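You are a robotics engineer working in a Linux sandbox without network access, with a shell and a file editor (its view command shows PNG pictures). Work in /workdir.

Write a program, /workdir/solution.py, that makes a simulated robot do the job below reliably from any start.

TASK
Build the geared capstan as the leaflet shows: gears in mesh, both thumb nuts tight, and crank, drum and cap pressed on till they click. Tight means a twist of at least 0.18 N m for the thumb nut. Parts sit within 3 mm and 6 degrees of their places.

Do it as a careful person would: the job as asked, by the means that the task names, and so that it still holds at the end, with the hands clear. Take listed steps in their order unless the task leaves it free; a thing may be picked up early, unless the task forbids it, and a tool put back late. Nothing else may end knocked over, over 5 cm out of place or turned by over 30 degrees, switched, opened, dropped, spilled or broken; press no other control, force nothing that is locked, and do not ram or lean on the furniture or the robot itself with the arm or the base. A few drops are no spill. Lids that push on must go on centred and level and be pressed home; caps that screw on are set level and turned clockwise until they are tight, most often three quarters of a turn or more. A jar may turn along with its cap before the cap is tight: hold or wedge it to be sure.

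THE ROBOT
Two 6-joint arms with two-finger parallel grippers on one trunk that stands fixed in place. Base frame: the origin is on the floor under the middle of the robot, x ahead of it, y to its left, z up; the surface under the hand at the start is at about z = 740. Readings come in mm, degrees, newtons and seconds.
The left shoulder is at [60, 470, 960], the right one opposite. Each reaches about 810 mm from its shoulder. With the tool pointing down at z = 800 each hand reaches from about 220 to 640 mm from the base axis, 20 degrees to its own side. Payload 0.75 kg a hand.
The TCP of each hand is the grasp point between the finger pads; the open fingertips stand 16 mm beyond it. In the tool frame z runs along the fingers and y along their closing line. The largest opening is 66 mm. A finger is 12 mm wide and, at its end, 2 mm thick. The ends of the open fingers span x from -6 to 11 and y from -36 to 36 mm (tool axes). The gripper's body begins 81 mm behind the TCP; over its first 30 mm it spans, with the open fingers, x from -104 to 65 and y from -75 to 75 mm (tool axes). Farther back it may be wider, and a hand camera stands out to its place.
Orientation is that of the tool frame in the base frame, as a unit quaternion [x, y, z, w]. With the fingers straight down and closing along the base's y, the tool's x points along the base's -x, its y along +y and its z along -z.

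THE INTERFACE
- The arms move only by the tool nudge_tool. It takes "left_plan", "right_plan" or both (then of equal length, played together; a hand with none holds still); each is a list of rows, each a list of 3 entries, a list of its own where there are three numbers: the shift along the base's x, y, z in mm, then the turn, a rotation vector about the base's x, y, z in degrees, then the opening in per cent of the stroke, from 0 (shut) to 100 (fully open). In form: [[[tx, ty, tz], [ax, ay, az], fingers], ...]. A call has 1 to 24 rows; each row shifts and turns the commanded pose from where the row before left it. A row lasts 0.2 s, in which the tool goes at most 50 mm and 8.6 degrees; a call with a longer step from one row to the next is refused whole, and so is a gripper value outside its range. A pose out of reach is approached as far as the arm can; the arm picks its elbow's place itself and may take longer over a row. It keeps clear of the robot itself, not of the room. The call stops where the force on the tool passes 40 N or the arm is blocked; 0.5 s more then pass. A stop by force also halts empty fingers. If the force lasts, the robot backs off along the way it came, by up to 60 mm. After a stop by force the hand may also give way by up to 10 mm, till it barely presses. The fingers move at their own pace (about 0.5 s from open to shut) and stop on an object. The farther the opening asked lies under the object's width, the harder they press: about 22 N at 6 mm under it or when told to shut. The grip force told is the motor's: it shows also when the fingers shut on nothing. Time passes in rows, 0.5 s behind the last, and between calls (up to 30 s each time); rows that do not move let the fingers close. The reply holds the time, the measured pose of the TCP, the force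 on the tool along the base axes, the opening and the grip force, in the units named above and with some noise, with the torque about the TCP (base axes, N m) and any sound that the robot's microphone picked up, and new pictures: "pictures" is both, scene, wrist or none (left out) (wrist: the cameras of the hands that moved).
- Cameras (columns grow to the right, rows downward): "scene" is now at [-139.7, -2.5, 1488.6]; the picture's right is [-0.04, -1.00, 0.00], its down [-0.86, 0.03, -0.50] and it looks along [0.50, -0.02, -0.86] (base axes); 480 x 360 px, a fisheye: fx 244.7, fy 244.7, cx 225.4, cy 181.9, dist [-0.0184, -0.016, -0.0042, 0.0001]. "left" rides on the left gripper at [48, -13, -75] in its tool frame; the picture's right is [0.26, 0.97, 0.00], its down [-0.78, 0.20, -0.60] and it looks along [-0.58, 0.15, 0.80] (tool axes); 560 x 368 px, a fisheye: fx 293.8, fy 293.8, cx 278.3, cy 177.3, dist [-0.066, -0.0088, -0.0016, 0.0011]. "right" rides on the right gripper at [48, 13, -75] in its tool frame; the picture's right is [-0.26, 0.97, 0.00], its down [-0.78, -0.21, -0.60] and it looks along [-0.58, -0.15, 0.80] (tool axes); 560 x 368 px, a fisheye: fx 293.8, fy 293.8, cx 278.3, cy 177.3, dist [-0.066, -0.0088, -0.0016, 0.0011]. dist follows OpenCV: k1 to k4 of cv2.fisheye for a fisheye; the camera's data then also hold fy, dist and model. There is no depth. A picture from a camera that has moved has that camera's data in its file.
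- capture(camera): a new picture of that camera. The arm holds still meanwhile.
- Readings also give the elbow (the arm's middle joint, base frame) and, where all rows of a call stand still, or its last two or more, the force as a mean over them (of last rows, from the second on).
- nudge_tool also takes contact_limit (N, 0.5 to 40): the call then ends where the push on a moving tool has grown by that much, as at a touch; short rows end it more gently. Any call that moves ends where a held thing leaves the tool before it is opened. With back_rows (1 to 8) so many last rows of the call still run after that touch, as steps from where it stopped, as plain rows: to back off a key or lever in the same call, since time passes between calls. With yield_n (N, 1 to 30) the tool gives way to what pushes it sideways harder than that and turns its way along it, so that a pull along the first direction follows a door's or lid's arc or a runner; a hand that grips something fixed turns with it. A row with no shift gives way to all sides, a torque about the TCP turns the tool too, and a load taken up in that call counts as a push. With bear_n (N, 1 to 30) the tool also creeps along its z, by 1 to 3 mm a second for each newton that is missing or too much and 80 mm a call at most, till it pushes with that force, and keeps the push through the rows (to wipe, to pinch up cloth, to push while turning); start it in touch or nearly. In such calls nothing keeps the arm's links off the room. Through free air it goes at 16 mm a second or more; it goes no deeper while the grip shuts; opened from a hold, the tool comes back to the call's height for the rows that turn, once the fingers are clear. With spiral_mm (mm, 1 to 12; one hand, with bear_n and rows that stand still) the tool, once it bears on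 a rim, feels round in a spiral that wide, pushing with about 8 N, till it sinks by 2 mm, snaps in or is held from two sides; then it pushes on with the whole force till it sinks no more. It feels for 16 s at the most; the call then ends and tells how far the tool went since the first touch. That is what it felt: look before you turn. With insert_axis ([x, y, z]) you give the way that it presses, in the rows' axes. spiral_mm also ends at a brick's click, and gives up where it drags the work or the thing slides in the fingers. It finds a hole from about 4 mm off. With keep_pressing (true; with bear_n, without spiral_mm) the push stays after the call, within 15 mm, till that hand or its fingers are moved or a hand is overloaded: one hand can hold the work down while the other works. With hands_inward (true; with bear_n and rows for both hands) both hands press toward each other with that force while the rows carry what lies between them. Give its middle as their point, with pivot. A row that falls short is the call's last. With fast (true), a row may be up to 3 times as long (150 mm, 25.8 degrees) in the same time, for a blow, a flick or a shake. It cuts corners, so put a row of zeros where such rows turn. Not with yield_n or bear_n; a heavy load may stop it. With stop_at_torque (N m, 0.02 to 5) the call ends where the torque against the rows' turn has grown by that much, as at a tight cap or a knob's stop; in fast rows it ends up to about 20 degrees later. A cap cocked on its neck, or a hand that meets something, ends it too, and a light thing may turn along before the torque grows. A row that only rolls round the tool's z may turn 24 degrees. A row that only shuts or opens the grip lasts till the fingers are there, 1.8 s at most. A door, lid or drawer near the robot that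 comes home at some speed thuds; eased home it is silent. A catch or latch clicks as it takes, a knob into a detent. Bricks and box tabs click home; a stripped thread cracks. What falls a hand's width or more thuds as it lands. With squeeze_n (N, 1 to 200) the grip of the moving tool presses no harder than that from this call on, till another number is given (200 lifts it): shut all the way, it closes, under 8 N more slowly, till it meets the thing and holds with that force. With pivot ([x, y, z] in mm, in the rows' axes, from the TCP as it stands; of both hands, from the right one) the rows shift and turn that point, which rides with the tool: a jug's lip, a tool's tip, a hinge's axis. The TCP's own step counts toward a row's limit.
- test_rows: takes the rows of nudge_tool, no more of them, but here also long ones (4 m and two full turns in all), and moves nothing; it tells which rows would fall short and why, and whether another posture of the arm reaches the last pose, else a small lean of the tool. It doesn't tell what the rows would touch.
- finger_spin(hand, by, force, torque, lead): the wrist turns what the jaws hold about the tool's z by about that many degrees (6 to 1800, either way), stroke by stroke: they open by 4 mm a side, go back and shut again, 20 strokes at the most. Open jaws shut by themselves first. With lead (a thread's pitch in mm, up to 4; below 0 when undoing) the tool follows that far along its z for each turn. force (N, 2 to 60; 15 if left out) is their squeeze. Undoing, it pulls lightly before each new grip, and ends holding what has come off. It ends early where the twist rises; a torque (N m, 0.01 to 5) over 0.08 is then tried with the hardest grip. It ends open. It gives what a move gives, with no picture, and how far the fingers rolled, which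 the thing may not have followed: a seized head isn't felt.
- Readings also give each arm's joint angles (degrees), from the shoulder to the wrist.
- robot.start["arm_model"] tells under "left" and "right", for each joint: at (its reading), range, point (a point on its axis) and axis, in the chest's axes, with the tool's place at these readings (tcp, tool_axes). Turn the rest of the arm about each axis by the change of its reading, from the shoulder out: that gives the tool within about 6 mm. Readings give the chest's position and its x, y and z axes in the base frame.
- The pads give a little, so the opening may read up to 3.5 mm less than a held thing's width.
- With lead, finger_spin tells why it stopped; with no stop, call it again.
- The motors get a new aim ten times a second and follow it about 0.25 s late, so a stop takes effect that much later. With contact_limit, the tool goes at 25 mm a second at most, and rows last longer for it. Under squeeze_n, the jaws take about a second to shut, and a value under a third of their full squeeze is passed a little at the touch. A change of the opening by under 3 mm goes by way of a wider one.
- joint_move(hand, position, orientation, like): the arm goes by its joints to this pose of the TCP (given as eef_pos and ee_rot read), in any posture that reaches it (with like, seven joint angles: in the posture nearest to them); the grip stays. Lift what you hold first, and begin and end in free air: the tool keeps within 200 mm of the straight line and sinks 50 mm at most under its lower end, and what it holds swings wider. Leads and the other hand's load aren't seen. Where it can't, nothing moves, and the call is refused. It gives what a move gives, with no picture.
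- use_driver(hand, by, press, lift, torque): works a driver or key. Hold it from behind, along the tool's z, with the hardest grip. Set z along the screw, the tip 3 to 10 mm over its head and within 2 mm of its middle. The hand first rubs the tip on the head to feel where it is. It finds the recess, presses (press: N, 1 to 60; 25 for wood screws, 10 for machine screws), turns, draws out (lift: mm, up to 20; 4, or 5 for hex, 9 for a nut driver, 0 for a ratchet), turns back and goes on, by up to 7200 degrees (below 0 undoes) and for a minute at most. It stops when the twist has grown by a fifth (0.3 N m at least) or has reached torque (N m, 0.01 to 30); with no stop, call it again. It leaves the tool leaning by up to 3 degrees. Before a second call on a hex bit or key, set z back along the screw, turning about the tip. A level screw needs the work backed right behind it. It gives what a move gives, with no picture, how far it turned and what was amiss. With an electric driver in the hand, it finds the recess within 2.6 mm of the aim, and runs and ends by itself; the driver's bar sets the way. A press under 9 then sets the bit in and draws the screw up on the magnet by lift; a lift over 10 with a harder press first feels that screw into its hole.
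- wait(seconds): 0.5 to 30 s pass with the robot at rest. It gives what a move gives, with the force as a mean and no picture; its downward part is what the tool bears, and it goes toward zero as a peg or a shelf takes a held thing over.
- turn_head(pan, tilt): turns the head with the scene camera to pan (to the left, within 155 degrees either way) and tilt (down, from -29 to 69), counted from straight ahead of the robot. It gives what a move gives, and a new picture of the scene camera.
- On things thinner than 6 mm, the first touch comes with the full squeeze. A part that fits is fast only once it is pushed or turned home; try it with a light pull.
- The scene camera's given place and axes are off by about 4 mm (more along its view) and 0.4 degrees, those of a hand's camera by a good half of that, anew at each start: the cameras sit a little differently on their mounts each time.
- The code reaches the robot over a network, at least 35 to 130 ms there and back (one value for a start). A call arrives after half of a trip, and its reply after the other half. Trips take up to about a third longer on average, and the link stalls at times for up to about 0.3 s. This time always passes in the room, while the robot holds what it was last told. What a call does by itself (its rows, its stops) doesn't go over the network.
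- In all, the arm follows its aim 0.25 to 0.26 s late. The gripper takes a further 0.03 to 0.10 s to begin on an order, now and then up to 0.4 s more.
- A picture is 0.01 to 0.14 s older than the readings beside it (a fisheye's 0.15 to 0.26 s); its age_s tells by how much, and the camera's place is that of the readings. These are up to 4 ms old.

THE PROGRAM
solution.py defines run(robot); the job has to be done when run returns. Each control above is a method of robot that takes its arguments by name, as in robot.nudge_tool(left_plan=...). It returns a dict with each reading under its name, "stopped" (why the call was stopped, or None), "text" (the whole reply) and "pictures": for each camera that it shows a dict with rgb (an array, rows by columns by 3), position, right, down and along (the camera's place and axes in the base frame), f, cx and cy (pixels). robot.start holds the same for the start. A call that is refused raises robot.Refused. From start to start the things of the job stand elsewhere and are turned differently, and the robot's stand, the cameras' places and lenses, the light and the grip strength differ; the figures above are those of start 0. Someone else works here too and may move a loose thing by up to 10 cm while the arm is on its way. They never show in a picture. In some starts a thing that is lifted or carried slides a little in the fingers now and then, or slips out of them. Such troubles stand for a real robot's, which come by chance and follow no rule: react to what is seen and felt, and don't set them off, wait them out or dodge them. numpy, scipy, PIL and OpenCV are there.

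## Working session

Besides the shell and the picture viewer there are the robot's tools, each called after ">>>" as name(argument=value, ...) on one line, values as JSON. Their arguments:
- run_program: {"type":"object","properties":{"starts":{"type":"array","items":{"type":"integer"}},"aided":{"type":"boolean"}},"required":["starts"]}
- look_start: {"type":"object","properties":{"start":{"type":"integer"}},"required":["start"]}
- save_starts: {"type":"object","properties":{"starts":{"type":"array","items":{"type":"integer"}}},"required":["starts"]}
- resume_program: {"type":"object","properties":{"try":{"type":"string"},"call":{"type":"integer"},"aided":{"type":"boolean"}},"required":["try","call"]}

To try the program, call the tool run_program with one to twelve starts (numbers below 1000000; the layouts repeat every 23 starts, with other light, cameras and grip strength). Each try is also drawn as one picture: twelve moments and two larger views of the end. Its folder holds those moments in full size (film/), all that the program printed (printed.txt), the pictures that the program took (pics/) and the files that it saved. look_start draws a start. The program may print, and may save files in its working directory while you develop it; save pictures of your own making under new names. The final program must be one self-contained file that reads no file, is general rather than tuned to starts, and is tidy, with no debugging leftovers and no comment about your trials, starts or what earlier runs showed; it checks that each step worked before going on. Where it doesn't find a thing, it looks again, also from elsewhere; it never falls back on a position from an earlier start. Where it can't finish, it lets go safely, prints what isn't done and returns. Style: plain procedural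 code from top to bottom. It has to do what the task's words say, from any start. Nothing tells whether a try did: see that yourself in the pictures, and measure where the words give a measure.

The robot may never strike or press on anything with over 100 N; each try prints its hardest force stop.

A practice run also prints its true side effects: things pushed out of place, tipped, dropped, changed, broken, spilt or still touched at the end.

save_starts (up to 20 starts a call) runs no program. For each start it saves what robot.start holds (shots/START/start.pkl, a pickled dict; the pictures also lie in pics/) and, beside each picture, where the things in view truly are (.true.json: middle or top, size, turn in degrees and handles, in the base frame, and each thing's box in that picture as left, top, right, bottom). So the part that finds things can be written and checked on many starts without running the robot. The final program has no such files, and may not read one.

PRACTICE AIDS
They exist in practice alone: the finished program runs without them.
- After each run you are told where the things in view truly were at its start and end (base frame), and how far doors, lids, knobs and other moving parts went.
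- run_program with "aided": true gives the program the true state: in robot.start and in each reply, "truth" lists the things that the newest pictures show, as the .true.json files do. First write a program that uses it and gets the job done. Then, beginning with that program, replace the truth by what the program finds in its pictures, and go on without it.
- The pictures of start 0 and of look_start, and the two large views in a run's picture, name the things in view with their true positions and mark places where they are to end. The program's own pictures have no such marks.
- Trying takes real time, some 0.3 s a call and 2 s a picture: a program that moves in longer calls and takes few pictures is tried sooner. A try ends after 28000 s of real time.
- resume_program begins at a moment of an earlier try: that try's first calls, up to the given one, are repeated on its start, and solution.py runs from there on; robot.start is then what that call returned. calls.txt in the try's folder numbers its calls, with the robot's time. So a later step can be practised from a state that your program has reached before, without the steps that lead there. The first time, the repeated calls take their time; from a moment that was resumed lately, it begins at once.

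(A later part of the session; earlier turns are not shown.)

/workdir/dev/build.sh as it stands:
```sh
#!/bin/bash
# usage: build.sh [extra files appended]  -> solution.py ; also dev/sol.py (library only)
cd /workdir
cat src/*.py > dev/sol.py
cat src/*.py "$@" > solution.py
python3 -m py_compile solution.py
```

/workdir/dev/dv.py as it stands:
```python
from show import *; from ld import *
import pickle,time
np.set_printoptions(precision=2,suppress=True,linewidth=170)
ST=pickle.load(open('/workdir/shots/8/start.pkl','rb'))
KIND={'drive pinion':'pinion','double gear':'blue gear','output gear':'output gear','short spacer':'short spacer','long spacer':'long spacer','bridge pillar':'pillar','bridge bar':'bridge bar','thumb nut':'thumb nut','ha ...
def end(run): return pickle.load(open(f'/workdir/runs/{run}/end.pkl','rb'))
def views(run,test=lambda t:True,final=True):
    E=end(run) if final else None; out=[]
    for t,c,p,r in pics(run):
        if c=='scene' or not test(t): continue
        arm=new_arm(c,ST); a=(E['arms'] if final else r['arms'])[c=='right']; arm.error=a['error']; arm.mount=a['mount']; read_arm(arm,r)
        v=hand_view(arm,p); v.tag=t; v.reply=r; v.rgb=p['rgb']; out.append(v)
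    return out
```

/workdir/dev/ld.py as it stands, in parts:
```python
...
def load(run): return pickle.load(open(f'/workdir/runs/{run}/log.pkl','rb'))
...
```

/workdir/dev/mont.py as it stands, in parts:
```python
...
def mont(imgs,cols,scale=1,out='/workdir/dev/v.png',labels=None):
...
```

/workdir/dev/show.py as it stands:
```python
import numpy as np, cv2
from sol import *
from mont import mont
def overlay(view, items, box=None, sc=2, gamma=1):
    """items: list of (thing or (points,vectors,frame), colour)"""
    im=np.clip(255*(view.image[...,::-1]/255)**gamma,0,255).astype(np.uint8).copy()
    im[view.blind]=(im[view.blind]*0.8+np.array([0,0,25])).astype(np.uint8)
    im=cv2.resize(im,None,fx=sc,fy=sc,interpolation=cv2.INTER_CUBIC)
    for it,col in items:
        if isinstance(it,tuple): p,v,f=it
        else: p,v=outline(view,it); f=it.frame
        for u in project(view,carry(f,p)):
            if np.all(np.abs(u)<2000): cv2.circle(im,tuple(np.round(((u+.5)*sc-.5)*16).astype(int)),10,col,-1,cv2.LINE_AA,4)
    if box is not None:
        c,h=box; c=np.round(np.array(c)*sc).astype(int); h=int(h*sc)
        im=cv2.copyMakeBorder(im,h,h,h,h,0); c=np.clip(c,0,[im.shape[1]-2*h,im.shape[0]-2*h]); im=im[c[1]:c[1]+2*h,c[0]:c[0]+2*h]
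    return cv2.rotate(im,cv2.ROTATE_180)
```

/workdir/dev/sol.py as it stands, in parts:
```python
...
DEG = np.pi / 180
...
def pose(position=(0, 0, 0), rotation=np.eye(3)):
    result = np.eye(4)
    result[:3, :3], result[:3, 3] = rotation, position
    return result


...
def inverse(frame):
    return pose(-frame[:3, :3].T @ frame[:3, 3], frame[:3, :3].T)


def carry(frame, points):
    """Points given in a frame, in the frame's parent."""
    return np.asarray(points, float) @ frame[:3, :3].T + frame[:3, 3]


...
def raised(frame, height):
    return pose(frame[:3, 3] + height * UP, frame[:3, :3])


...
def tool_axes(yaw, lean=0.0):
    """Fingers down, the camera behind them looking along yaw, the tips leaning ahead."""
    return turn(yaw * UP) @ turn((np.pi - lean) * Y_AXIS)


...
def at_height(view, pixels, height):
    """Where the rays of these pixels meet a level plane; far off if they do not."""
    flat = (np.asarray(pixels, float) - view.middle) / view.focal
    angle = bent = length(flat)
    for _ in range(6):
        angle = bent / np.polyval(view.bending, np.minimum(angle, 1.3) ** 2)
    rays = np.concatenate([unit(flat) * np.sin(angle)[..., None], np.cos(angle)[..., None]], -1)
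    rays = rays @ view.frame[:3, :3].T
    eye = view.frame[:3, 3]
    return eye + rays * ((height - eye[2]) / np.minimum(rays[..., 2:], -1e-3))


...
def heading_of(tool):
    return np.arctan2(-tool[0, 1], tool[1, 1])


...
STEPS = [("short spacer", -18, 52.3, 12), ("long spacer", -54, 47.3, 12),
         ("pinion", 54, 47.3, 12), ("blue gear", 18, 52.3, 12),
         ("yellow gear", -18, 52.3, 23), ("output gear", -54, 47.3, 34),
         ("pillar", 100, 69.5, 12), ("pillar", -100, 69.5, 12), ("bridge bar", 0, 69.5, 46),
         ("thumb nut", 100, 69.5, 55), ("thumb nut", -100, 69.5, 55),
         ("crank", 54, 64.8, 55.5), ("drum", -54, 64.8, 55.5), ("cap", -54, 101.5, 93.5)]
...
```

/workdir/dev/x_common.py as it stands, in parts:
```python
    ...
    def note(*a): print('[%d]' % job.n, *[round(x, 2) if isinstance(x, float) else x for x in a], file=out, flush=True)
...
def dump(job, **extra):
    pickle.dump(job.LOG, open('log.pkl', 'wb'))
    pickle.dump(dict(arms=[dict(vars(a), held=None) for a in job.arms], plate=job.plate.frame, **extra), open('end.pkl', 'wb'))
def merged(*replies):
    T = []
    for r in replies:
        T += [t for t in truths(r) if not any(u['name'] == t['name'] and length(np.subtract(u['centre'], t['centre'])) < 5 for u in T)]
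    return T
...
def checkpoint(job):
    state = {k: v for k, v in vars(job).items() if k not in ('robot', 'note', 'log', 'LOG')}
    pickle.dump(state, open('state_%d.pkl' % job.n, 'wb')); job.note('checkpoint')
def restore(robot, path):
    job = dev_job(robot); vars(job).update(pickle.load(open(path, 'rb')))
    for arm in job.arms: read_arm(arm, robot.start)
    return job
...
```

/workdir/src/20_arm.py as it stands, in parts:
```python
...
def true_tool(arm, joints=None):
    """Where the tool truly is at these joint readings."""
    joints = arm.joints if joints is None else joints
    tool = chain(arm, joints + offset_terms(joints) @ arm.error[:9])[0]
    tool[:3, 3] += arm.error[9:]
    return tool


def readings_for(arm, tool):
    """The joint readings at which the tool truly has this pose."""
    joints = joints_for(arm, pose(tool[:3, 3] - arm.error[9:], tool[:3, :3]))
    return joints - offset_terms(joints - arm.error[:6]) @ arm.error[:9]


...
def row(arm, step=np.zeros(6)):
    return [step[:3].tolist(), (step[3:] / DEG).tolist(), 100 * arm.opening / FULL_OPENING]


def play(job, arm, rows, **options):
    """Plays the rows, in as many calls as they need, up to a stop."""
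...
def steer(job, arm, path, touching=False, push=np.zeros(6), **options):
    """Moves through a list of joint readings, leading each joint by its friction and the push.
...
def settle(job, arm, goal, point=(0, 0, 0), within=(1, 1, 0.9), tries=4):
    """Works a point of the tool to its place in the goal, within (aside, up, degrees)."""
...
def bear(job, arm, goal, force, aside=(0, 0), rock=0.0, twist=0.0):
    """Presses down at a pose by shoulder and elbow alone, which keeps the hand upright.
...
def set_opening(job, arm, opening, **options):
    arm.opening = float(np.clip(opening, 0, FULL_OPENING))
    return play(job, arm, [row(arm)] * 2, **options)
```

```bash
cd /workdir; cut -c1-200 runs/017_start0/notes.txt
```

```text
[126] ===== pinion
[126] lined [ 0.29 53.33 50.91]
[127] seek t 225.3 [ 1.   53.59 47.51] F [2.2, -2.4, 7.8] M [0.17, 0.17, 0.06] w 14.4  []
[128] seek t 227.8 [-0.45 54.64 41.61] F [0.1, 0.5, 0.5] M [-0.3, -0.24, 0.0] w 14.4  []
[129] slide t 228.8 [-0.15 54.59 31.11] F [1.5, -1.4, 3.2] M [0.12, 0.09, -0.08] w 14.4  []
[130] slide t 229.8 [-0.1  54.54 21.6 ] F [1.3, -0.8, 3.9] M [0.09, 0.1, -0.11] w 14.4  []
[131] slide t 230.8 [-0.   54.56 12.6 ] F [2.7, -0.5, 5.7] M [0.06, 0.12, -0.03] w 14.4  []
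[131] down True
[133] open t 233.1 [432.68 159.38 788.18] F [-3.4, 2.3, -0.4] M [-0.05, -0.15, 0.04] w 27.6  []
[135] ([436.0, 161.0, 778.0], [752.0, 805.0], 0, -29.0)
[135] checkpoint
[135] ===== blue gear
[137] hover blue gear 0.75 [-4.81 -1.42 -0.55]
[140] at grasp blue gear 0.63 [ 0.22  0.43 -0.07] [ 0.89  0.78 -0.48  0.2   0.08  0.08]
[141] width 25.9
[144] held blue gear 0.63 [-0.37 -0.04  0.15 -0.02  0.31  0.16]
[146] set down blue gear [547.55 250.68 740.29] 0.37 1
[150] hover blue gear 0.76 [0.59 0.47 0.03]
[154] at grasp blue gear 0.63 [ 0.21 -0.08 -0.21] [-0.22  0.19 -0.7   0.17 -0.09 -0.01]
[155] width 25.9
[159] held blue gear 0.61 [-0.57 -0.13 -0.21 -0.09 -0.17  0.1 ]
[159] plate 0.94 518.58 [-0.29  0.17  0.09 -0.07 -0.07  0.12]
[161] checkpoint
[161] lined [-0.21 17.43 54.67]
[162] seek t 276.6 [ 0.01 18.58 49.77] F [2.1, -1.8, 2.6] M [0.11, -0.02, 0.09] w 25.9  []
[163] slide t 277.5 [ 0.12 18.58 39.46] F [3.4, -3.2, 4.4] M [0.02, 0.02, -0.09] w 25.9  []
[164] slide t 278.5 [-0.01 18.62 28.86] F [3.2, -2.6, 4.4] M [0.07, 0.05, -0.06] w 25.9  []
[165] slide t 279.4 [-0.   18.88 16.76] F [1.8, -1.8, 3.2] M [0.05, 0.08, -0.09] w 25.9  []
[166] slide t 280.4 [ 0.21 18.72 12.65] F [0.2, -0.5, 9.2] M [0.04, 0.03, -0.07] w 25.9  []
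[166] down True
[168] open t 283.2 [426.51 124.68 778.49] F [-2.1, 1.4, 1.0] M [0.01, -0.12, 0.03] w 38.9  []
[170] ([430.0, 126.0, 762.0], [752.0, 773.0], 0, 132.0)
[170] checkpoint
[170] ===== yellow gear
[173] hover yellow gear 0.65 [-2.7   0.24  0.68]
[176] at grasp yellow gear 0.61 [0.21 0.07 0.34] [ 0.09  0.3  -0.2   0.08 -0.05 -0.01]
[177] width 25.9
[180] held yellow gear 0.64 [0.37 0.03 0.12 0.09 0.43 0.22]
[182] set down yellow gear [260.53  12.02 740.65] 0.45 1
[187] hover yellow gear 0.68 [-1.14  1.77 -0.45]
[191] at grasp yellow gear 0.62 [ 0.25  0.03 -0.07] [ 0.06 -0.16 -0.74 -0.01 -0.14  0.02]
[192] width 25.9
[195] held yellow gear 0.64 [ 0.51 -0.   -0.03 -0.3   0.49 -0.33]
[195] plate 0.95 481.52 [ 0.16  0.09 -0.33  0.09  0.   -0.07]
[196] checkpoint
[196] lined [  0.42 -17.62  54.94]
[197] seek t 334.1 [ -0.47 -17.63  48.94] F [0.9, 0.9, 2.9] M [0.1, -0.04, 0.07] w 25.9  []
[198] slide t 335.0 [ -0.33 -17.73  38.24] F [1.4, -0.5, 3.9] M [0.05, 0.06, -0.07] w 25.9  []
[199] slide t 336.0 [ -0.29 -17.79  27.63] F [4.3, -1.0, 3.1] M [0.03, 0.09, -0.06] w 25.9  []
[200] slide t 337.0 [ -0.48 -17.76  23.43] F [-1.1, 0.8, 6.5] M [0.03, 0.07, -0.07] w 25.9  []
[200] down True
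[202] open t 339.4 [419.54  89.49 788.99] F [-0.8, -0.4, -0.3] M [-0.11, -0.1, -0.01] w 38.9  []
[204] ([424.0, 90.0, 773.0], [763.0, 784.0], 0, -63.0)
[204] checkpoint
[204] ===== output gear
[208] hover output gear 0.82 [-3.77  2.28 -0.28]
[215] at grasp output gear 0.77 [1.58 0.71 0.15] [-0.45 -1.55 -1.53 -0.25  0.22 -0.09]
[216] width 14.9
[219] held output gear 0.82 [-2.7   0.09 -1.1  -0.05  0.52  0.06]
[223] set down output gear [258.    11.39 748.27] 0.16 5
[228] hover output gear 0.83 [-4.06  1.88 -0.22]
[231] at grasp output gear 0.83 [ 0.06  0.05 -0.07] [0.78 0.57 0.03 0.27 0.05 0.15]
[232] width 15.1
[235] held output gear 0.85 [-0.04 -0.14 -0.08 -0.3  -0.61 -0.02]
[235] plate 0.91 273.65 [ 0.05  0.94 -0.04 -0.04  0.03 -0.02]
[238] checkpoint
[238] lined [  0.12 -54.34  49.54]
[239] seek t 399.2 [ -0.39 -54.28  44.23] F [1.2, -3.4, 4.0] M [0.1, -0.04, 0.07] w 15.1  []
[240] slide t 400.2 [ -0.65 -53.99  34.74] F [-5.0, 5.4, 5.7] M [-0.01, -0.08, -0.13] w 15.1  []
[240] down True
[242] open t 402.6 [412.84  54.26 800.69] F [-3.3, 4.1, 1.1] M [-0.11, -0.04, 0.04] w 27.1  []
[244] ([417.0, 55.0, 789.0], [774.0, 805.0], 0, -85.0)
[244] checkpoint
[244] ===== pillar
[247] hover pillar 1.0 [-2.42 -0.38 -0.03]
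[251] at grasp pillar 0.92 [-0.01 -0.23  0.37] [ 0.67  0.24  0.26  0.07 -0.35  0.14]
[252] width 14.9
[256] held pillar 0.68 [ 0.26 -0.13 -0.09  0.02 -0.03 -0.43]
[256] plate 0.87 577.78 [ 0.54 -1.29  0.69  0.01 -0.01  0.02]
[257] checkpoint
[257] lined [  0.63 100.34  72.32]
[258] seek t 428.3 [ -0.61 100.71  66.24] F [1.8, -0.7, 2.7] M [0.04, 0.01, -0.03] w 14.9  []
[259] slide t 429.3 [ -0.87 100.62  55.53] F [1.6, -1.2, 3.8] M [0.03, 0.05, 0.0] w 14.9  []
[260] slide t 430.3 [ -0.49 100.76  45.04] F [2.2, -1.8, 3.6] M [0.1, 0.06, 0.07] w 14.9  []
[261] slide t 431.2 [ -0.42 100.68  34.13] F [2.2, -1.6, 3.3] M [0.07, 0.06, 0.07] w 14.9  []
[262] slide t 432.2 [ -0.56 100.71  22.53] F [1.2, -2.3, 3.6] M [0.07, 0.0, 0.03] w 14.9  []
[263] slide t 433.2 [ -0.48 100.87  12.32] F [2.7, -2.3, 7.3] M [0.05, 0.04, 0.12] w 14.9  []
[263] down True
[265] open t 435.5 [440.91 204.8  779.87] F [1.3, -1.3, 0.4] M [0.08, 0.12, 0.02] w 28.1  []
[267] ([444.0, 207.0, 769.0], [752.0, 786.0], 0, -155.0)
[267] checkpoint
[267] ===== pillar
[269] hover pillar 1.0 [-3.65 -2.   -0.16]
[273] at grasp pillar 0.9 [ 0.03 -0.18 -0.11] [-0.31 -0.2   0.35  0.04 -0.01  0.11]
[274] width 14.9
[278] held pillar 0.79 [ 0.14 -0.03  0.18 -0.34 -0.38  0.2 ]
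[278] plate 0.99 390.51 [-1.21  0.72 -0.65  0.07 -0.02  0.13]
[279] checkpoint
[279] lined [  -0.46 -100.35   72.18]
[280] seek t 459.9 [  0.04 -99.38  65.39] F [0.9, -3.3, 3.2] M [0.05, 0.09, -0.11] w 14.9  []
[281] slide t 460.9 [ -0.25 -99.28  53.98] F [2.7, -3.2, 3.6] M [0.13, -0.02, 0.08] w 14.9  []
[282] slide t 461.9 [ -0.   -99.51  43.77] F [3.6, -3.2, 4.7] M [0.04, 0.06, -0.1] w 14.9  []
[283] slide t 462.9 [ -0.28 -99.18  33.88] F [2.2, -3.5, 2.9] M [-0.03, 0.09, -0.06] w 14.9  []
[284] slide t 463.8 [  0.06 -99.56  22.97] F [2.2, -2.5, 3.7] M [0.14, 0.01, -0.11] w 14.9  []
[285] slide t 464.8 [  0.15 -99.24  12.37] F [2.0, -2.5, 4.7] M [-0.07, 0.13, 0.11] w 14.9  []
[285] down True
[287] open t 467.6 [405.49   9.51 777.7 ] F [5.2, -6.0, -0.7] M [0.15, -0.01, 0.01] w 27.8  []
[289] ([410.0, 10.0, 769.0], [752.0, 786.0], 0, 0.0)
[289] checkpoint
[289] ===== bridge bar
[291] hover bridge bar 0.97 [-3.47  0.58 -1.73]
[297] at grasp bridge bar 0.93 [-0.23  0.59  0.83] [-0.45  0.02 -0.32 -0.27 -0.46 -0.09]
[298] width 29.5
[301] held bridge bar 0.91 [ 0.    0.08 -0.07 -0.33 -0.    0.01]
[301] plate 1.0 114.66 [ 0.55 -0.76  0.17 -0.06 -0.02 -0.16]
[306] checkpoint
[306] lined [-0.27 -0.45 71.55]
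[307] seek t 491.2 [-0.54  1.05 66.17] F [-2.6, 2.6, 1.6] M [0.04, 0.08, -0.06] w 29.5  []
[308] slide t 492.1 [-0.72  0.79 55.25] F [2.1, -3.4, 1.8] M [0.11, 0.01, 0.11] w 29.5  []
[309] slide t 493.1 [-0.42  0.82 45.34] F [-1.1, 0.8, 3.0] M [-0.26, 0.07, 0.05] w 29.5  []
[309] down True
[311] open t 495.4 [422.19 106.65 801.56] F [-0.6, 1.5, 0.2] M [-0.09, -0.07, 0.03] w 41.5  []
[313] ([426.0, 109.0, 790.0], [786.0, 795.0], 0, -100.0)
[313] checkpoint
[313] ===== thumb nut
[316] hover thumb nut 0.83 [-3.32  0.8  -0.7 ]
[320] at grasp thumb nut 0.56 [-0.4  -0.28  0.76] [-0.13 -0.17 -0.61 -0.19 -0.33  0.53]
[321] width 24.7
[324] held thumb nut 0.64 [-1.92 -0.09  1.74  0.17 -0.06  3.16]
[327] set down thumb nut [307.68   2.95 739.31] 0.36 3
[332] hover thumb nut 0.77 [-2.61  0.68 -0.35]
[335] at grasp thumb nut 0.63 [ 0.14 -0.54 -0.23] [-0.66 -0.84  0.21 -0.19  0.05 -0.07]
[336] width 24.5
[339] held thumb nut 0.82 [-3.17  0.12  2.09 -0.48 -2.29 -4.91]
[339] plate 0.78 447.34 [ 0.48 -0.72 -0.09  0.06 -0.07  0.  ]
[342] checkpoint
[342] lined [  0.47 100.2   73.1 ]
[343] seek t 548.6 [-0.72 99.64 67.3 ] F [2.7, -2.0, 3.3] M [-0.02, 0.08, 0.08] w 24.5  []
[344] seek t 551.2 [-0.64 99.84 63.9 ] F [3.6, -2.9, 0.4] M [-0.11, -0.29, 0.08] w 24.5  []
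[344] checkpoint
[345] spin t 621.1 [ -0.04 111.34  53.56] F [0.7, 3.4, 4.2] M [-0.06, -0.03, -0.02] w 65.3  ['fingers rolled: 93.0', 'strokes: 5']
[347] open t 624.4 [440.58 204.66 812.14] F [1.3, -2.0, -0.4] M [0.11, 0.05, 0.04] w 37.9  []
[349] ([443.0, 207.0, 808.0], [801.0, 815.0], 0, -174.0)
[349] checkpoint
[349] ===== thumb nut
[354] hover thumb nut 0.7 [-2.94  1.31 -0.41]
[359] at grasp thumb nut 0.65 [ 0.92  0.2  -0.51] [ 1.11  0.37  0.24  0.09 -0.19 -0.07]
[360] width 25.0
[363] held thumb nut 0.81 [-1.09 -0.33  1.79  0.12  0.56  2.75]
[365] set down thumb nut [308.15   1.76 740.75] 0.47 1
[370] hover thumb nut 0.61 [-3.21  1.05 -0.41]
[374] at grasp thumb nut 0.65 [ 0.6  -0.44 -0.69] [-0.32  0.58 -0.23  0.15 -0.02 -0.54]
[375] width 25.0
[378] held thumb nut 0.85 [-1.61  0.36  2.03 -0.1   2.77 -2.51]
[378] plate 0.97 284.96 [-1.42  1.45 -0.26  0.01  0.1   0.33]
[383] checkpoint
[383] lined [ -1.21 -98.69  67.57]
[384] seek t 688.0 [ -1.4  -98.57  67.58] F [-5.5, 6.4, 7.5] M [0.09, -0.06, -0.06] w 25.0  []
[385] seek t 690.6 [   0.09 -100.81   64.5 ] F [-6.4, 6.0, 2.5] M [-0.31, -0.3, 0.11] w 25.0  []
[385] checkpoint
[386] spin t 717.2 [ -5.73 -97.05  62.38] F [2.1, -1.7, 2.1] M [-0.05, 0.11, 0.06] w 24.7 the arm has no room for the strokes ['fingers rolled: 103.0', 'strokes: 5']
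[388] open t 719.1 [405.19   8.49 822.08] F [-0.6, 0.7, -0.5] M [0.09, 0.02, 0.1] w 38.6  []
[390] ([408.0, 10.0, 808.0], [801.0, 815.0], 0, -148.0)
[390] checkpoint
[390] ===== crank
[393] hover crank 0.83 [-5.84 -0.8  -0.02]
[399] at grasp crank 0.81 [ 0.37  0.31 -1.03] [ 1.09 -0.18  1.29  0.17 -0.1   0.1 ]
[400] width 38.6
[403] held crank 0.86 [-1.78 -0.01 -0.26 -0.61 -0.75 -1.56]
[405] set down crank [546.97 227.88 738.98] 0.29 1
[409] hover crank 0.97 [-0.37 -0.09  0.13]
[413] at grasp crank 0.94 [ 0.01  0.09 -0.41] [ 0.09 -0.53 -0.25  0.17 -0.01 -0.07]
[414] width 38.9
[417] held crank 0.88 [-1.08 -0.14  0.06  0.46  0.14 -0.07]
[417] plate 0.95 378.1 [-0.15 -0.29  0.38 -0.08  0.02 -0.46]
[418] checkpoint
[418] lined [ 0.27 53.82 68.15]
[419] seek t 769.5 [-1.53 55.38 59.67] F [-0.6, 1.2, 3.1] M [-0.03, 0.03, 0.03] w 38.9  []
[420] slide t 770.4 [-0.26 55.02 57.26] F [3.5, -4.7, 11.1] M [0.24, 0.19, 0.06] w 38.9  ['heard: snap']
[421] slide t 771.4 [-0.29 55.   57.25] F [3.7, -3.5, 11.6] M [0.18, 0.16, 0.05] w 38.9  []
[421] down True
[421] checkpoint
[422] press t 772.4 [-0.12 54.86 57.15] F [1.6, -3.2, 14.6] M [0.14, 0.02, 0.07] w 38.9  []
[423] press t 773.4 [-0.34 55.1  56.75] F [-2.2, 1.1, 17.3] M [-0.18, -0.18, -0.04] w 38.9  []
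[424] press t 774.3 [-0.39 55.45 55.25] F [4.0, -1.7, 19.9] M [0.05, 0.08, -0.13] w 38.9  []
[425] press t 775.3 [-0.5  56.4  50.96] F [5.3, -4.1, 20.9] M [0.09, 0.08, -0.14] w 38.6  []
[427] open t 778.0 [431.61 162.19 808.  ] F [2.5, -1.5, 0.1] M [0.1, 0.03, 0.04] w 52.6  []
[429] ([435.0, 162.0, 812.0], [797.0, 826.0], 0, 66.0)
[429] checkpoint
[429] ===== drum
[432] hover drum 0.94 [-2.26  0.97  0.47]
[435] at grasp drum 0.93 [-0.22 -0.23  0.34] [ 0.65 -0.85 -0.81 -0.11 -0.25 -0.37]
[436] width 31.2
[439] held drum 0.83 [ 0.19  0.25 -0.19 -0.   -0.25  1.25]
[441] set down drum [297.62  11.54 740.4 ] 0.4 1
[446] hover drum 0.94 [-1.36  1.29 -0.22]
[449] at grasp drum 0.91 [ 0.04 -0.13  0.15] [ 1.15 -0.15  0.35  0.12 -0.13 -0.19]
[450] width 32.4
[453] held drum 0.83 [-0.11 -0.    0.5  -0.11  0.01 -0.73]
[453] plate 1.0 210.99 [-0.83 -0.12 -0.35 -0.07  0.06  0.08]
[454] checkpoint
[454] lined [ -0.33 -53.63  66.9 ]
[455] seek t 828.6 [ -0.87 -53.27  58.49] F [4.3, -5.5, 2.6] M [0.1, -0.01, -0.12] w 32.4  []
[456] slide t 829.5 [  0.28 -53.34  57.28] F [2.4, -3.7, 9.3] M [0.23, 0.24, 0.02] w 32.4  ['heard: snap']
[456] down True
[456] checkpoint
[457] press t 830.5 [  0.33 -53.39  57.18] F [2.0, -5.1, 15.6] M [0.19, 0.16, 0.04] w 32.4  []
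[458] press t 831.5 [  0.32 -53.29  57.18] F [-0.6, -0.2, 17.1] M [-0.06, -0.11, 0.06] w 32.4  []
[459] press t 832.5 [  0.34 -53.14  56.98] F [1.5, -2.8, 22.4] M [0.0, -0.09, 0.14] w 32.4  []
[460] press t 833.4 [  0.11 -52.98  56.98] F [-0.9, -0.2, 26.1] M [-0.09, -0.21, 0.1] w 32.4  []
[462] open t 835.8 [411.33  53.07 832.5 ] F [1.4, -2.5, 0.8] M [0.13, 0.0, 0.09] w 46.3  []
[464] ([416.0, 56.0, 820.0], [797.0, 843.0], 0, 176.0)
[464] checkpoint
[464] ===== cap
[466] hover cap 0.6 [-5.49  1.48  0.44]
[469] at grasp cap 0.53 [-0.34 -0.04  0.38] [ 0.91  0.14  0.01 -0.04  0.02  0.22]
[470] width 20.9
[473] held cap 0.85 [ 1.03 -0.44 -2.06  0.11 -3.39 -1.18]
[473] plate 1.0 237.5 [ 0.27 -0.27  0.12 -0.06 -0.01 -0.05]
[478] checkpoint
[478] lined [ -0.81 -52.99 101.96]
[479] seek t 859.3 [  0.02 -53.38 101.15] F [0.5, -1.7, 9.8] M [0.02, 0.06, 0.15] w 20.9  []
[480] seek t 861.9 [ -0.63 -53.89 100.05] F [2.6, -1.1, 8.9] M [-0.1, -0.03, -0.07] w 20.9  ['heard: snap']
[481] seek t 864.4 [ -0.69 -51.94  99.16] F [-5.3, 4.0, 8.0] M [-0.14, -0.08, 0.02] w 20.9  []
[482] seek t 867.0 [ -0.56 -53.79  98.54] F [7.7, -8.1, 10.0] M [0.04, -0.09, -0.09] w 20.6  []
[483] slide t 868.0 [ -0.05 -54.05  98.33] F [3.4, -3.8, 13.0] M [0.19, 0.22, 0.07] w 20.6  []
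[484] slide t 870.6 [ -0.68 -53.73  98.04] F [3.7, -4.8, 11.3] M [0.04, 0.01, 0.14] w 20.9  []
[485] slide t 873.2 [ -0.27 -53.9   97.93] F [4.8, -6.2, 11.9] M [0.06, -0.05, 0.1] w 20.6  []
[486] slide t 875.8 [ -0.4  -53.45  97.92] F [2.1, -2.1, 11.4] M [-0.19, -0.09, 0.16] w 20.6  []
[487] slide t 879.2 [ -0.72 -53.92  97.75] F [-3.1, 2.0, 11.7] M [-0.18, -0.17, 0.16] w 20.6  []
[488] slide t 882.6 [ -0.35 -53.64  97.61] F [1.1, -1.3, 14.8] M [-0.07, -0.22, 0.16] w 20.6  []
[488] down False
[488] checkpoint
[489] press t 883.6 [ -0.64 -53.51  97.81] F [8.1, -9.7, 15.4] M [0.1, -0.08, 0.1] w 20.6  []
[490] press t 884.5 [ -0.79 -53.14  97.81] F [6.7, -9.2, 19.4] M [-0.03, 0.09, 0.03] w 20.6  []
[491] press t 885.5 [ -0.87 -53.06  97.61] F [7.2, -10.7, 24.8] M [0.07, -0.02, 0.07] w 20.6  []
[492] press t 886.5 [ -0.98 -52.89  97.41] F [4.4, -5.7, 28.7] M [-0.2, -0.06, 0.03] w 20.6  []
[494] open t 888.8 [410.5   52.17 850.64] F [3.5, -3.8, 1.0] M [0.15, 0.04, 0.01] w 33.6  []
[496] ([416.0, 56.0, 844.0], [836.0, 852.0], 0, -135.0)
[496] checkpoint
```

```bash
cd /workdir/dev; python3 - <<'E'
from dv import *
L=load('017_start0')
for t,r in L:
    if r['n'] in (344,345,346,385,386): print(r['n'],[l for l in r['text'].split('\n') if not l.startswith(('right','chest','head','truth'))],'\n')
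V=views('017_start0',lambda t:t=='thumb nut'); print([v.reply['n'] for v in V])
V=[v for v in V if v.reply['n'] in (335,339,349,378,390)]+views('017_start0')[-1:]
mont([overlay(v,[],sc=1,gamma=.7) for v in V],3)
E
```

```text
344 ['clock: 551.2', 'left_eef_pos: [443.7, 207.5, 824.8]', 'left_ee_rot: [0.772, 0.635, 0.005, -0.016]', 'left_wrist_force: [3.6, -2.9, 0.4]', 'left_moment: [-0.11, -0.29, 0.08]', 'left_width: 24.5', 'left_grip_force: 22.6', 'left_joint angles: [34.9, 33.0, 0.0, 88.0, -1.3, 60.6, -65.6]', 'left_elbow: [235.0, 348.1, 1179.1]', "left joints allow a turn about the tool's z of: [110.0, -240.0]"] 

345 ['clock: 621.1', 'left_eef_pos: [448.4, 213.6, 814.1]', 'left_ee_rot: [0.959, -0.279, -0.02, -0.041]', 'left_wrist_force: [0.7, 3.4, 4.2]', 'left_mean force: [2.23, 2.15, 5.38]', 'left_moment: [-0.06, -0.03, -0.02]', 'left_width: 65.3', 'left_grip_force: 0.0', 'left_joint angles: [35.1, 35.4, 0.0, 86.2, -4.3, 62.1, -175.3]', 'left_elbow: [241.9, 341.7, 1170.0]', 'fingers rolled: 93.0', 'strokes: 5'] 

346 ['clock: 622.4', 'left_eef_pos: [443.8, 205.5, 813.2]', 'left_ee_rot: [0.957, -0.287, -0.018, -0.04]', 'left_wrist_force: [-1.8, 2.0, 5.4]', 'left_moment: [0.25, 0.05, 0.04]', 'left_width: 25.0', 'left_grip_force: 21.7', 'left_joint angles: [36.1, 35.5, 0.0, 86.2, -4.1, 61.8, -175.3]', 'left_elbow: [239.7, 339.1, 1169.9]', "left joints allow a turn about the tool's z of: [0.0, -350.0]"] 

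385 ['clock: 690.6', 'left_eef_pos: [409.7, 12.6, 825.7]', 'left_ee_rot: [0.767, 0.641, -0.02, 0.019]', 'left_wrist_force: [-6.4, 6.0, 2.5]', 'left_moment: [-0.31, -0.3, 0.11]', 'left_width: 25.0', 'left_grip_force: 22.2', 'left_joint angles: [51.8, 53.1, 0.0, 50.0, 2.3, 74.7, -49.0]', 'left_elbow: [230.2, 253.1, 1093.1]', "left joints allow a turn about the tool's z of: [120.0, -220.0]"] 

386 ['clock: 717.2', 'left_eef_pos: [407.0, 11.8, 823.7]', 'left_ee_rot: [0.916, -0.4, -0.008, 0.013]', 'left_wrist_force: [2.1, -1.7, 2.1]', 'left_moment: [-0.05, 0.11, 0.06]', 'left_width: 24.7', 'left_grip_force: 13.1', 'left_joint angles: [52.3, 55.5, 0.0, 45.5, 1.7, 79.1, -175.3]', 'left_elbow: [232.2, 248.0, 1081.1]', 'fingers rolled: 103.0', 'strokes: 5', 'stopped: the arm has no room for the strokes'] 

[316, 320, 324, 332, 335, 339, 349, 354, 359, 363, 370, 374, 378, 390]
```

View /workdir/dev/v.png

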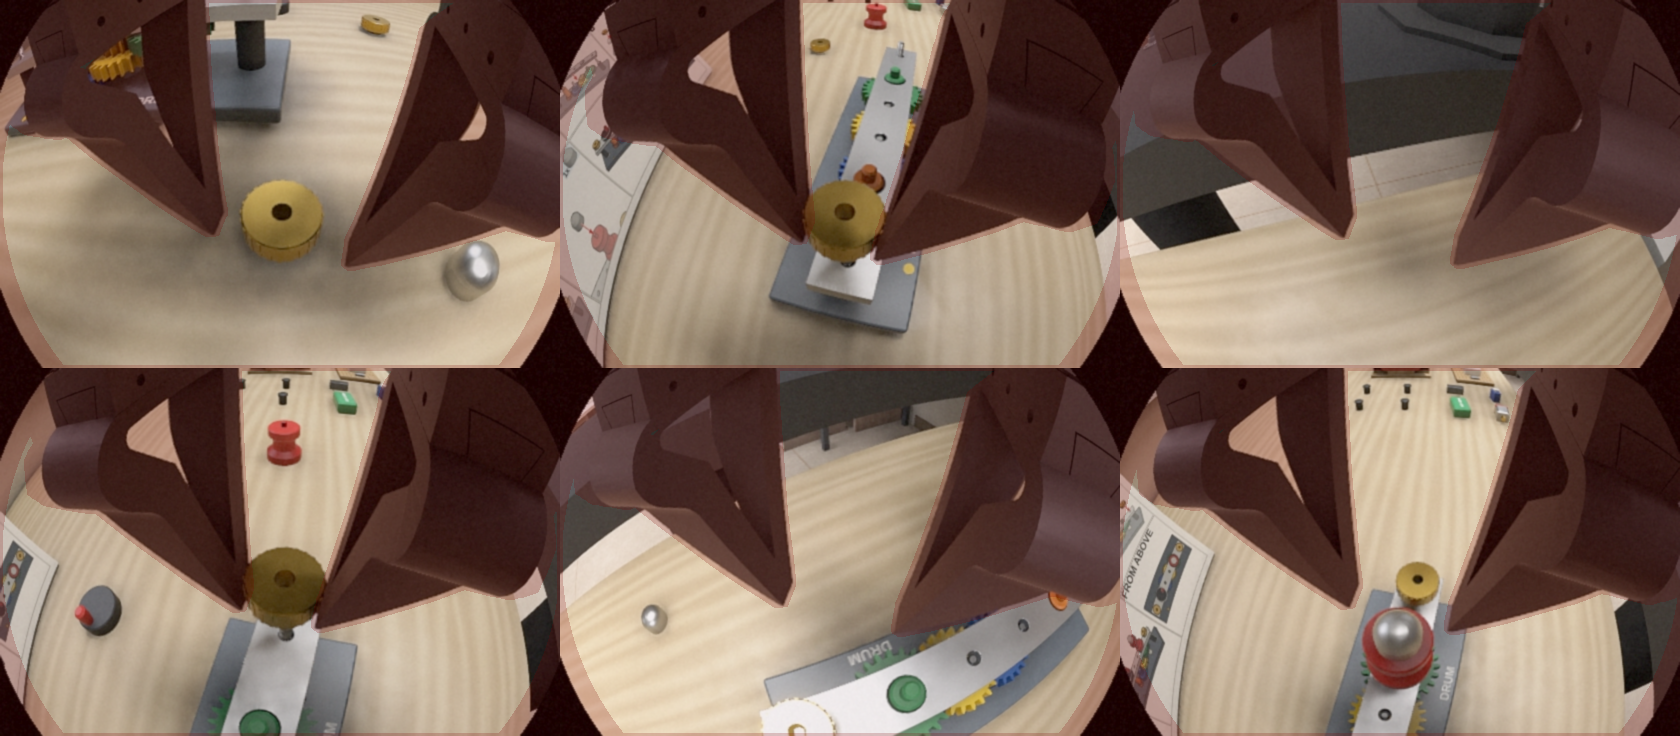

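```bash
cd /workdir; cat > dev/x_j.py <<'E'
def run(robot):
    job = restore(robot, '/workdir/runs/017_start0/state_344.pkl'); L = job.builder
    name, y, tip, seat = STEPS[job.step]; nut = L.held
    def truth():
        r = play(job, L, [row(L)], pictures='both')
        job.note([t for t in merged(r) if 'nut' in t['name'] and t['centre'][1] > 150], [(t['centre'], t['yaw']) for t in merged(r) if 'bedplate' in t['name']])
    def show(r, what):
        t = inverse(job.plate.frame) @ true_tool(L)
        job.note(what, 'q6', L.joints[5] / DEG, 'tcp', t[:3, 3], 'F', r['left_wrist_force'], 'M', r['left_moment'], 'w', L.width, 'lag', L.lag[5] / DEG, r['stopped'] or '', [l for l in r['text'].split('\n') if l.startswith('heard')])
    try:
        truth()
        for k in range(2):
            r = bear(job, L, raised(true_tool(L), -1), 4, rock=2); show(r, 'bear')
        truth()
        axis = L.held.frame[:3, 3].copy(); L.held = None
        z = true_tool(L)[2, 3]
        for stroke in range(4):
            r = set_opening(job, L, 38); show(r, 'open')
            yaw = heading_of(true_tool(L)) + (L.joints[5] + 150 * DEG)
            goal = pose(np.r_[axis[:2], z], tool_axes(yaw)); q = readings_for(L, goal); q[5] = -150 * DEG
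            path = list(np.linspace(L.joints, q, int(abs(L.joints[5] - q[5]) / DEG / 8) + 2)[1:])
            steer(job, L, path, touching=True); settle(job, L, goal, (0, 0, 10))
            r = set_opening(job, L, 0); show(r, 'shut')
            for k in range(5):
                q = readings_for(L, pose(np.r_[axis[:2], true_tool(L)[2, 3] - 0.3], tool_axes(heading_of(true_tool(L)) - 60 * DEG)))
                r = steer(job, L, list(np.linspace(L.joints, q, 13)[1:]), touching=True, stop_at_torque=0.25); show(r, 'turn')
                if r['stopped']: break
            truth(); z = true_tool(L)[2, 3]
            if r['stopped']: checkpoint(job); break
    finally: dump(job)
E
dev/build.sh dev/x_common.py dev/x_j.py
```

```text
(no output)
```

>>> resume_program(try="017_start0", call=344, aided=true)

```text
start 0: the program ran to its end; ended at 673 s after 51 calls; force stops 0; side effects: gc nut2 is still touched; picture: runs/018_start0/film.png
truly, at the start (base frame, mm): drive pinion middle [499.0, 296.0, 766.0], turned 101.0 degrees; double gear middle [560.0, 74.0, 750.0], turned -122.0 degrees; double gear middle [338.0, -184.0, 750.0], turned -10.0 degrees; output gear middle [654.0, -129.0, 755.0], turned -44.0 degrees; short spacer middle [427.0, 482.0, 745.0], turned 41.0 degrees; long spacer middle [592.0, 168.0, 751.0], turned -11.0 degrees; bridge pillar middle [531.0, 165.0, 757.0], turned 109.0 degrees; bridge pillar middle [420.0, 258.0, 757.0], turned 25.0 degrees; bridge bar middle [290.0, 131.0, 744.0], turned -64.0 degrees; thumb nut middle [501.0, -101.0, 747.0], turned 5.0 degrees; thumb nut middle [390.0, -53.0, 747.0], turned 23.0 degrees; hand crank middle [557.0, -9.0, 754.0], turned 88.0 degrees; capstan drum middle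 [427.0, -213.0, 763.0], turned -134.0 degrees; drum cap middle [281.0, -68.0, 748.0], turned -72.0 degrees; capstan bedplate middle [445.0, 100.0, 775.0], turned -90.0 degrees; capstan leaflet middle [724.0, 166.0, 873.0], turned -87.0 degrees
truly, at the end (base frame, mm): drive pinion middle [436.0, 162.0, 778.0], turned -26.0 degrees; double gear middle [429.0, 126.0, 762.0], turned 130.0 degrees; double gear middle [423.0, 91.0, 773.0], turned -67.0 degrees; output gear middle [417.0, 55.0, 789.0], turned -85.0 degrees; bridge pillar middle [410.0, 10.0, 769.0], turned 0.0 degrees; bridge pillar middle [443.0, 207.0, 769.0], turned -155.0 degrees; bridge bar middle [426.0, 109.0, 790.0], turned -100.0 degrees; thumb nut middle [501.0, -101.0, 747.0], turned 5.0 degrees; thumb nut middle [443.0, 207.0, 805.0], turned 162.0 degrees; hand crank middle [557.0, -9.0, 754.0], turned 88.0 degrees; capstan drum middle [427.0, -213.0, 763.0], turned -134.0 degrees; drum cap middle [281.0, -68.0, 748.0], turned -72.0 degrees; capstan bedplate middle [427.0, 108.0, 775.0], turned -100.0 degrees; capstan leaflet middle [724.0, 166.0, 873.0], turned -87.0 degrees; steering servo middle [265.0, -450.0, 753.0], turned -82.0 degrees; launch motor middle [270.0, -361.0, 750.0], turned -96.0 degrees
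```

```bash
cd /workdir; cut -c1-420 runs/018_start0/notes.txt
```

```text
[345] [{'name': 'thumb nut', 'centre': [443.0, 207.0, 812.0], 'size': [26.0, 26.0, 14.0], 'yaw': -87.0, 'tilt': 2, 'foot_top_z': [805.0, 820.0]}] [([427.0, 108.0, 775.0], -100.0)]
[346] bear q6 65.5 tcp [ -0.28 101.7   80.07] F [8.2, -5.9, 5.8] M [-0.04, 0.01, 0.02] w 24.5 lag -0.12  []
[347] bear q6 65.43 tcp [ -0.18 101.72  79.97] F [0.3, -0.3, 8.3] M [0.0, -0.27, 0.09] w 24.5 lag -0.1  []
[348] [{'name': 'thumb nut', 'centre': [444.0, 207.0, 808.0], 'size': [26.0, 26.0, 14.0], 'yaw': -86.0, 'tilt': 0, 'foot_top_z': [801.0, 815.0]}] [([427.0, 108.0, 775.0], -100.0)]
[349] open q6 65.44 tcp [ -0.1  101.83  80.07] F [3.5, -2.1, -0.3] M [0.09, 0.1, -0.02] w 38.4 lag -0.1  []
[354] shut q6 -148.93 tcp [-0.46 99.53 80.75] F [0.9, -1.1, 0.1] M [-0.04, -0.15, 0.1] w 24.5 lag 0.42  []
[355] turn q6 -88.8 tcp [-1.46 99.46 80.35] F [-8.1, 4.8, 4.1] M [-0.05, -0.24, 0.12] w 24.5 lag 0.37  []
[356] turn q6 -28.8 tcp [ -2.25 101.05  80.05] F [7.8, -5.1, -0.3] M [0.21, 0.25, 0.18] w 24.5 lag 0.5  []
[357] turn q6 30.8 tcp [ -1.45 102.4   79.86] F [-8.1, 8.4, 6.0] M [0.08, 0.15, 0.1] w 24.5 lag 0.55  []
[358] turn q6 91.57 tcp [  0.4  102.81  79.75] F [-3.2, 3.9, 4.2] M [0.28, 0.15, 0.05] w 24.5 lag -0.2  []
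[359] turn q6 151.44 tcp [  1.54 100.87  79.74] F [-6.4, 4.7, 3.2] M [0.0, 0.11, 0.13] w 24.5 lag 0.27  []
[360] [{'name': 'thumb nut', 'centre': [444.0, 207.0, 807.0], 'size': [26.0, 26.0, 14.0], 'yaw': -24.0, 'tilt': 0, 'foot_top_z': [800.0, 814.0]}] [([427.0, 108.0, 775.0], -100.0)]
[361] open q6 151.48 tcp [ 0.9  96.21 79.64] F [-4.6, 3.4, 1.6] M [0.09, 0.12, 0.09] w 38.4 lag 0.27  []
[366] shut q6 -149.86 tcp [ -0.55 100.62  79.75] F [7.5, -3.9, -0.1] M [0.02, 0.08, 0.07] w 24.5 lag 0.33  []
[367] turn q6 -90.16 tcp [ -0.58 100.22  79.35] F [-6.8, 6.7, 4.0] M [-0.11, -0.17, 0.18] w 24.5 lag 0.81  []
[368] turn q6 -29.84 tcp [ -1.02 100.95  79.25] F [7.9, -5.3, -0.2] M [0.32, 0.13, 0.09] w 24.5 lag 0.27  []
[369] turn q6 29.8 tcp [ -0.59 101.43  78.95] F [-6.2, 6.3, 4.9] M [0.02, 0.31, 0.18] w 24.5 lag 0.53  []
[370] turn q6 90.26 tcp [ -0.16 101.29  78.94] F [-9.2, 7.7, 4.8] M [0.22, -0.03, 0.05] w 24.5 lag -0.19  []
[371] turn q6 149.76 tcp [ -0.19 100.89  78.85] F [6.1, -3.6, 0.6] M [0.03, 0.21, 0.16] w 24.5 lag 0.52  []
[372] [{'name': 'thumb nut', 'centre': [444.0, 207.0, 806.0], 'size': [26.0, 26.0, 14.0], 'yaw': 39.0, 'tilt': 0, 'foot_top_z': [799.0, 813.0]}] [([427.0, 108.0, 775.0], -100.0)]
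[373] open q6 150.34 tcp [-0.19 99.67 78.64] F [4.6, -2.5, -3.7] M [-0.1, -0.1, 0.03] w 38.4 lag 0.52  []
[378] shut q6 -150.21 tcp [ -0.06 100.1   78.94] F [5.6, -5.3, 0.3] M [-0.02, -0.06, 0.04] w 24.5 lag 0.45  []
[379] turn q6 -90.56 tcp [ -0.79 100.18  78.55] F [7.7, -4.7, -0.5] M [0.04, 0.29, 0.19] w 24.5 lag 0.64  []
[380] turn q6 -30.53 tcp [ -1.33 101.    78.15] F [-5.4, 5.0, 5.6] M [-0.16, -0.11, 0.18] w 24.5 lag 0.29  []
[381] turn q6 28.93 tcp [ -1.07 101.85  78.35] F [-7.7, 8.0, 4.8] M [-0.01, 0.19, 0.19] w 24.5 lag 0.83  []
[382] turn q6 88.28 tcp [ -0.08 102.02  78.05] F [-5.5, 3.9, 3.3] M [0.11, 0.35, 0.14] w 24.5 lag 1.04  []
[383] turn q6 148.39 tcp [  0.26 101.16  77.84] F [-6.4, 6.0, 1.7] M [-0.03, -0.22, 0.09] w 24.5 lag 0.24  []
[384] [{'name': 'thumb nut', 'centre': [444.0, 207.0, 806.0], 'size': [26.0, 26.0, 14.0], 'yaw': 101.0, 'tilt': 0, 'foot_top_z': [799.0, 813.0]}] [([427.0, 108.0, 775.0], -100.0)]
[385] open q6 148.54 tcp [ -0.02 101.62  77.94] F [-2.8, 2.0, -0.3] M [-0.11, -0.11, -0.01] w 38.4 lag 0.24  []
[389] shut q6 -149.97 tcp [ -0.42 100.33  77.44] F [6.6, -3.9, 0.2] M [0.09, 0.01, -0.13] w 24.2 lag -0.29  []
[390] turn q6 -90.15 tcp [ -1.06 100.03  77.05] F [-9.5, 7.1, 2.4] M [-0.14, -0.21, 0.12] w 24.5 lag -0.02  []
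[391] turn q6 -30.36 tcp [ -1.69 100.74  76.75] F [7.2, -5.0, -0.1] M [0.2, 0.27, 0.18] w 24.5 lag 0.64  []
[392] turn q6 29.44 tcp [ -1.38 101.9   76.75] F [-11.5, 7.9, 5.4] M [0.04, -0.05, 0.18] w 24.2 lag 0.77  []
[393] turn q6 89.61 tcp [ -0.34 101.77  76.55] F [-7.3, 7.6, 4.3] M [0.22, 0.0, 0.03] w 24.2 lag 0.21  []
[394] turn q6 149.62 tcp [  0.16 101.14  76.34] F [8.4, -4.6, -0.5] M [0.17, 0.17, 0.15] w 24.2 lag 0.4  []
[395] [{'name': 'thumb nut', 'centre': [443.0, 207.0, 805.0], 'size': [26.0, 26.0, 14.0], 'yaw': 162.0, 'tilt': 0, 'foot_top_z': [798.0, 812.0]}] [([427.0, 108.0, 775.0], -100.0)]
```

```bash
cd /workdir; python3 - <<'E'
s=open('dev/x_j.py').read()
a=s.index("        truth()\n        for k in range(2)"); b=s.index("        axis =")
s=s[:a]+s[b:]
s=s.replace("axis = L.held.frame[:3, 3].copy(); L.held = None","axis = carry(job.plate.frame, [-0.3, 100.5, 0]); L.held = None; L.opening = 0")
s=s.replace("range(4)","range(6)").replace("stop_at_torque=0.25","stop_at_torque=0.2")
s=s.replace("""            truth(); z =""","""            z =""")
s=s.replace("""checkpoint(job); break
""","""checkpoint(job); break
        truth()
        for k in range(14):
            c = row(L, np.r_[0, 0, 0, 0.7 * DEG * true_tool(L)[:3, 2]])
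            r = play(job, L, [c, row(L), row(L), row(L)]); show(r, 'more')
        truth()
""")
open('dev/x_j.py','w').write(s)
E
dev/build.sh dev/x_common.py dev/x_j.py
```

```text
(no output)
```

>>> resume_program(try="018_start0", call=395, aided=true)

```text
start 0: the program ran to its end; ended at 810 s after 59 calls; force stops 0; side effects: gc nut2 is still touched; picture: runs/019_start0/film.png
truly, at the start (base frame, mm): drive pinion middle [499.0, 296.0, 766.0], turned 101.0 degrees; double gear middle [560.0, 74.0, 750.0], turned -122.0 degrees; double gear middle [338.0, -184.0, 750.0], turned -10.0 degrees; output gear middle [654.0, -129.0, 755.0], turned -44.0 degrees; short spacer middle [427.0, 482.0, 745.0], turned 41.0 degrees; long spacer middle [592.0, 168.0, 751.0], turned -11.0 degrees; bridge pillar middle [531.0, 165.0, 757.0], turned 109.0 degrees; bridge pillar middle [420.0, 258.0, 757.0], turned 25.0 degrees; bridge bar middle [290.0, 131.0, 744.0], turned -64.0 degrees; thumb nut middle [501.0, -101.0, 747.0], turned 5.0 degrees; thumb nut middle [390.0, -53.0, 747.0], turned 23.0 degrees; hand crank middle [557.0, -9.0, 754.0], turned 88.0 degrees; capstan drum middle [427.0, -213.0, 763.0], turned -134.0 degrees; drum cap middle [281.0, -68.0, 748.0], turned -72.0 degrees; capstan bedplate middle [445.0, 100.0, 775.0], turned -90.0 degrees; capstan leaflet middle [724.0, 166.0, 873.0], turned -87.0 degrees
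truly, at the end (base frame, mm): drive pinion middle [435.0, 161.0, 778.0], turned -25.0 degrees; double gear middle [429.0, 126.0, 762.0], turned 131.0 degrees; double gear middle [423.0, 90.0, 773.0], turned -67.0 degrees; output gear middle [417.0, 55.0, 789.0], turned -85.0 degrees; bridge pillar middle [410.0, 9.0, 769.0], turned 0.0 degrees; bridge bar middle [426.0, 109.0, 790.0], turned -100.0 degrees; thumb nut middle [501.0, -101.0, 747.0], turned 5.0 degrees; hand crank middle [557.0, -9.0, 754.0], turned 88.0 degrees; capstan drum middle [427.0, -213.0, 763.0], turned -134.0 degrees; drum cap middle [281.0, -68.0, 748.0], turned -72.0 degrees; capstan bedplate middle [426.0, 108.0, 775.0], turned -100.0 degrees; capstan leaflet middle [724.0, 166.0, 873.0], turned -87.0 degrees; steering servo middle [265.0, -450.0, 753.0], turned -82.0 degrees; launch motor middle [270.0, -361.0, 750.0], turned -96.0 degrees; trim weight middle [345.0, -465.0, 748.0], turned -95.0 degrees; launch battery middle [345.0, -370.0, 750.0], turned -86.0 degrees
```

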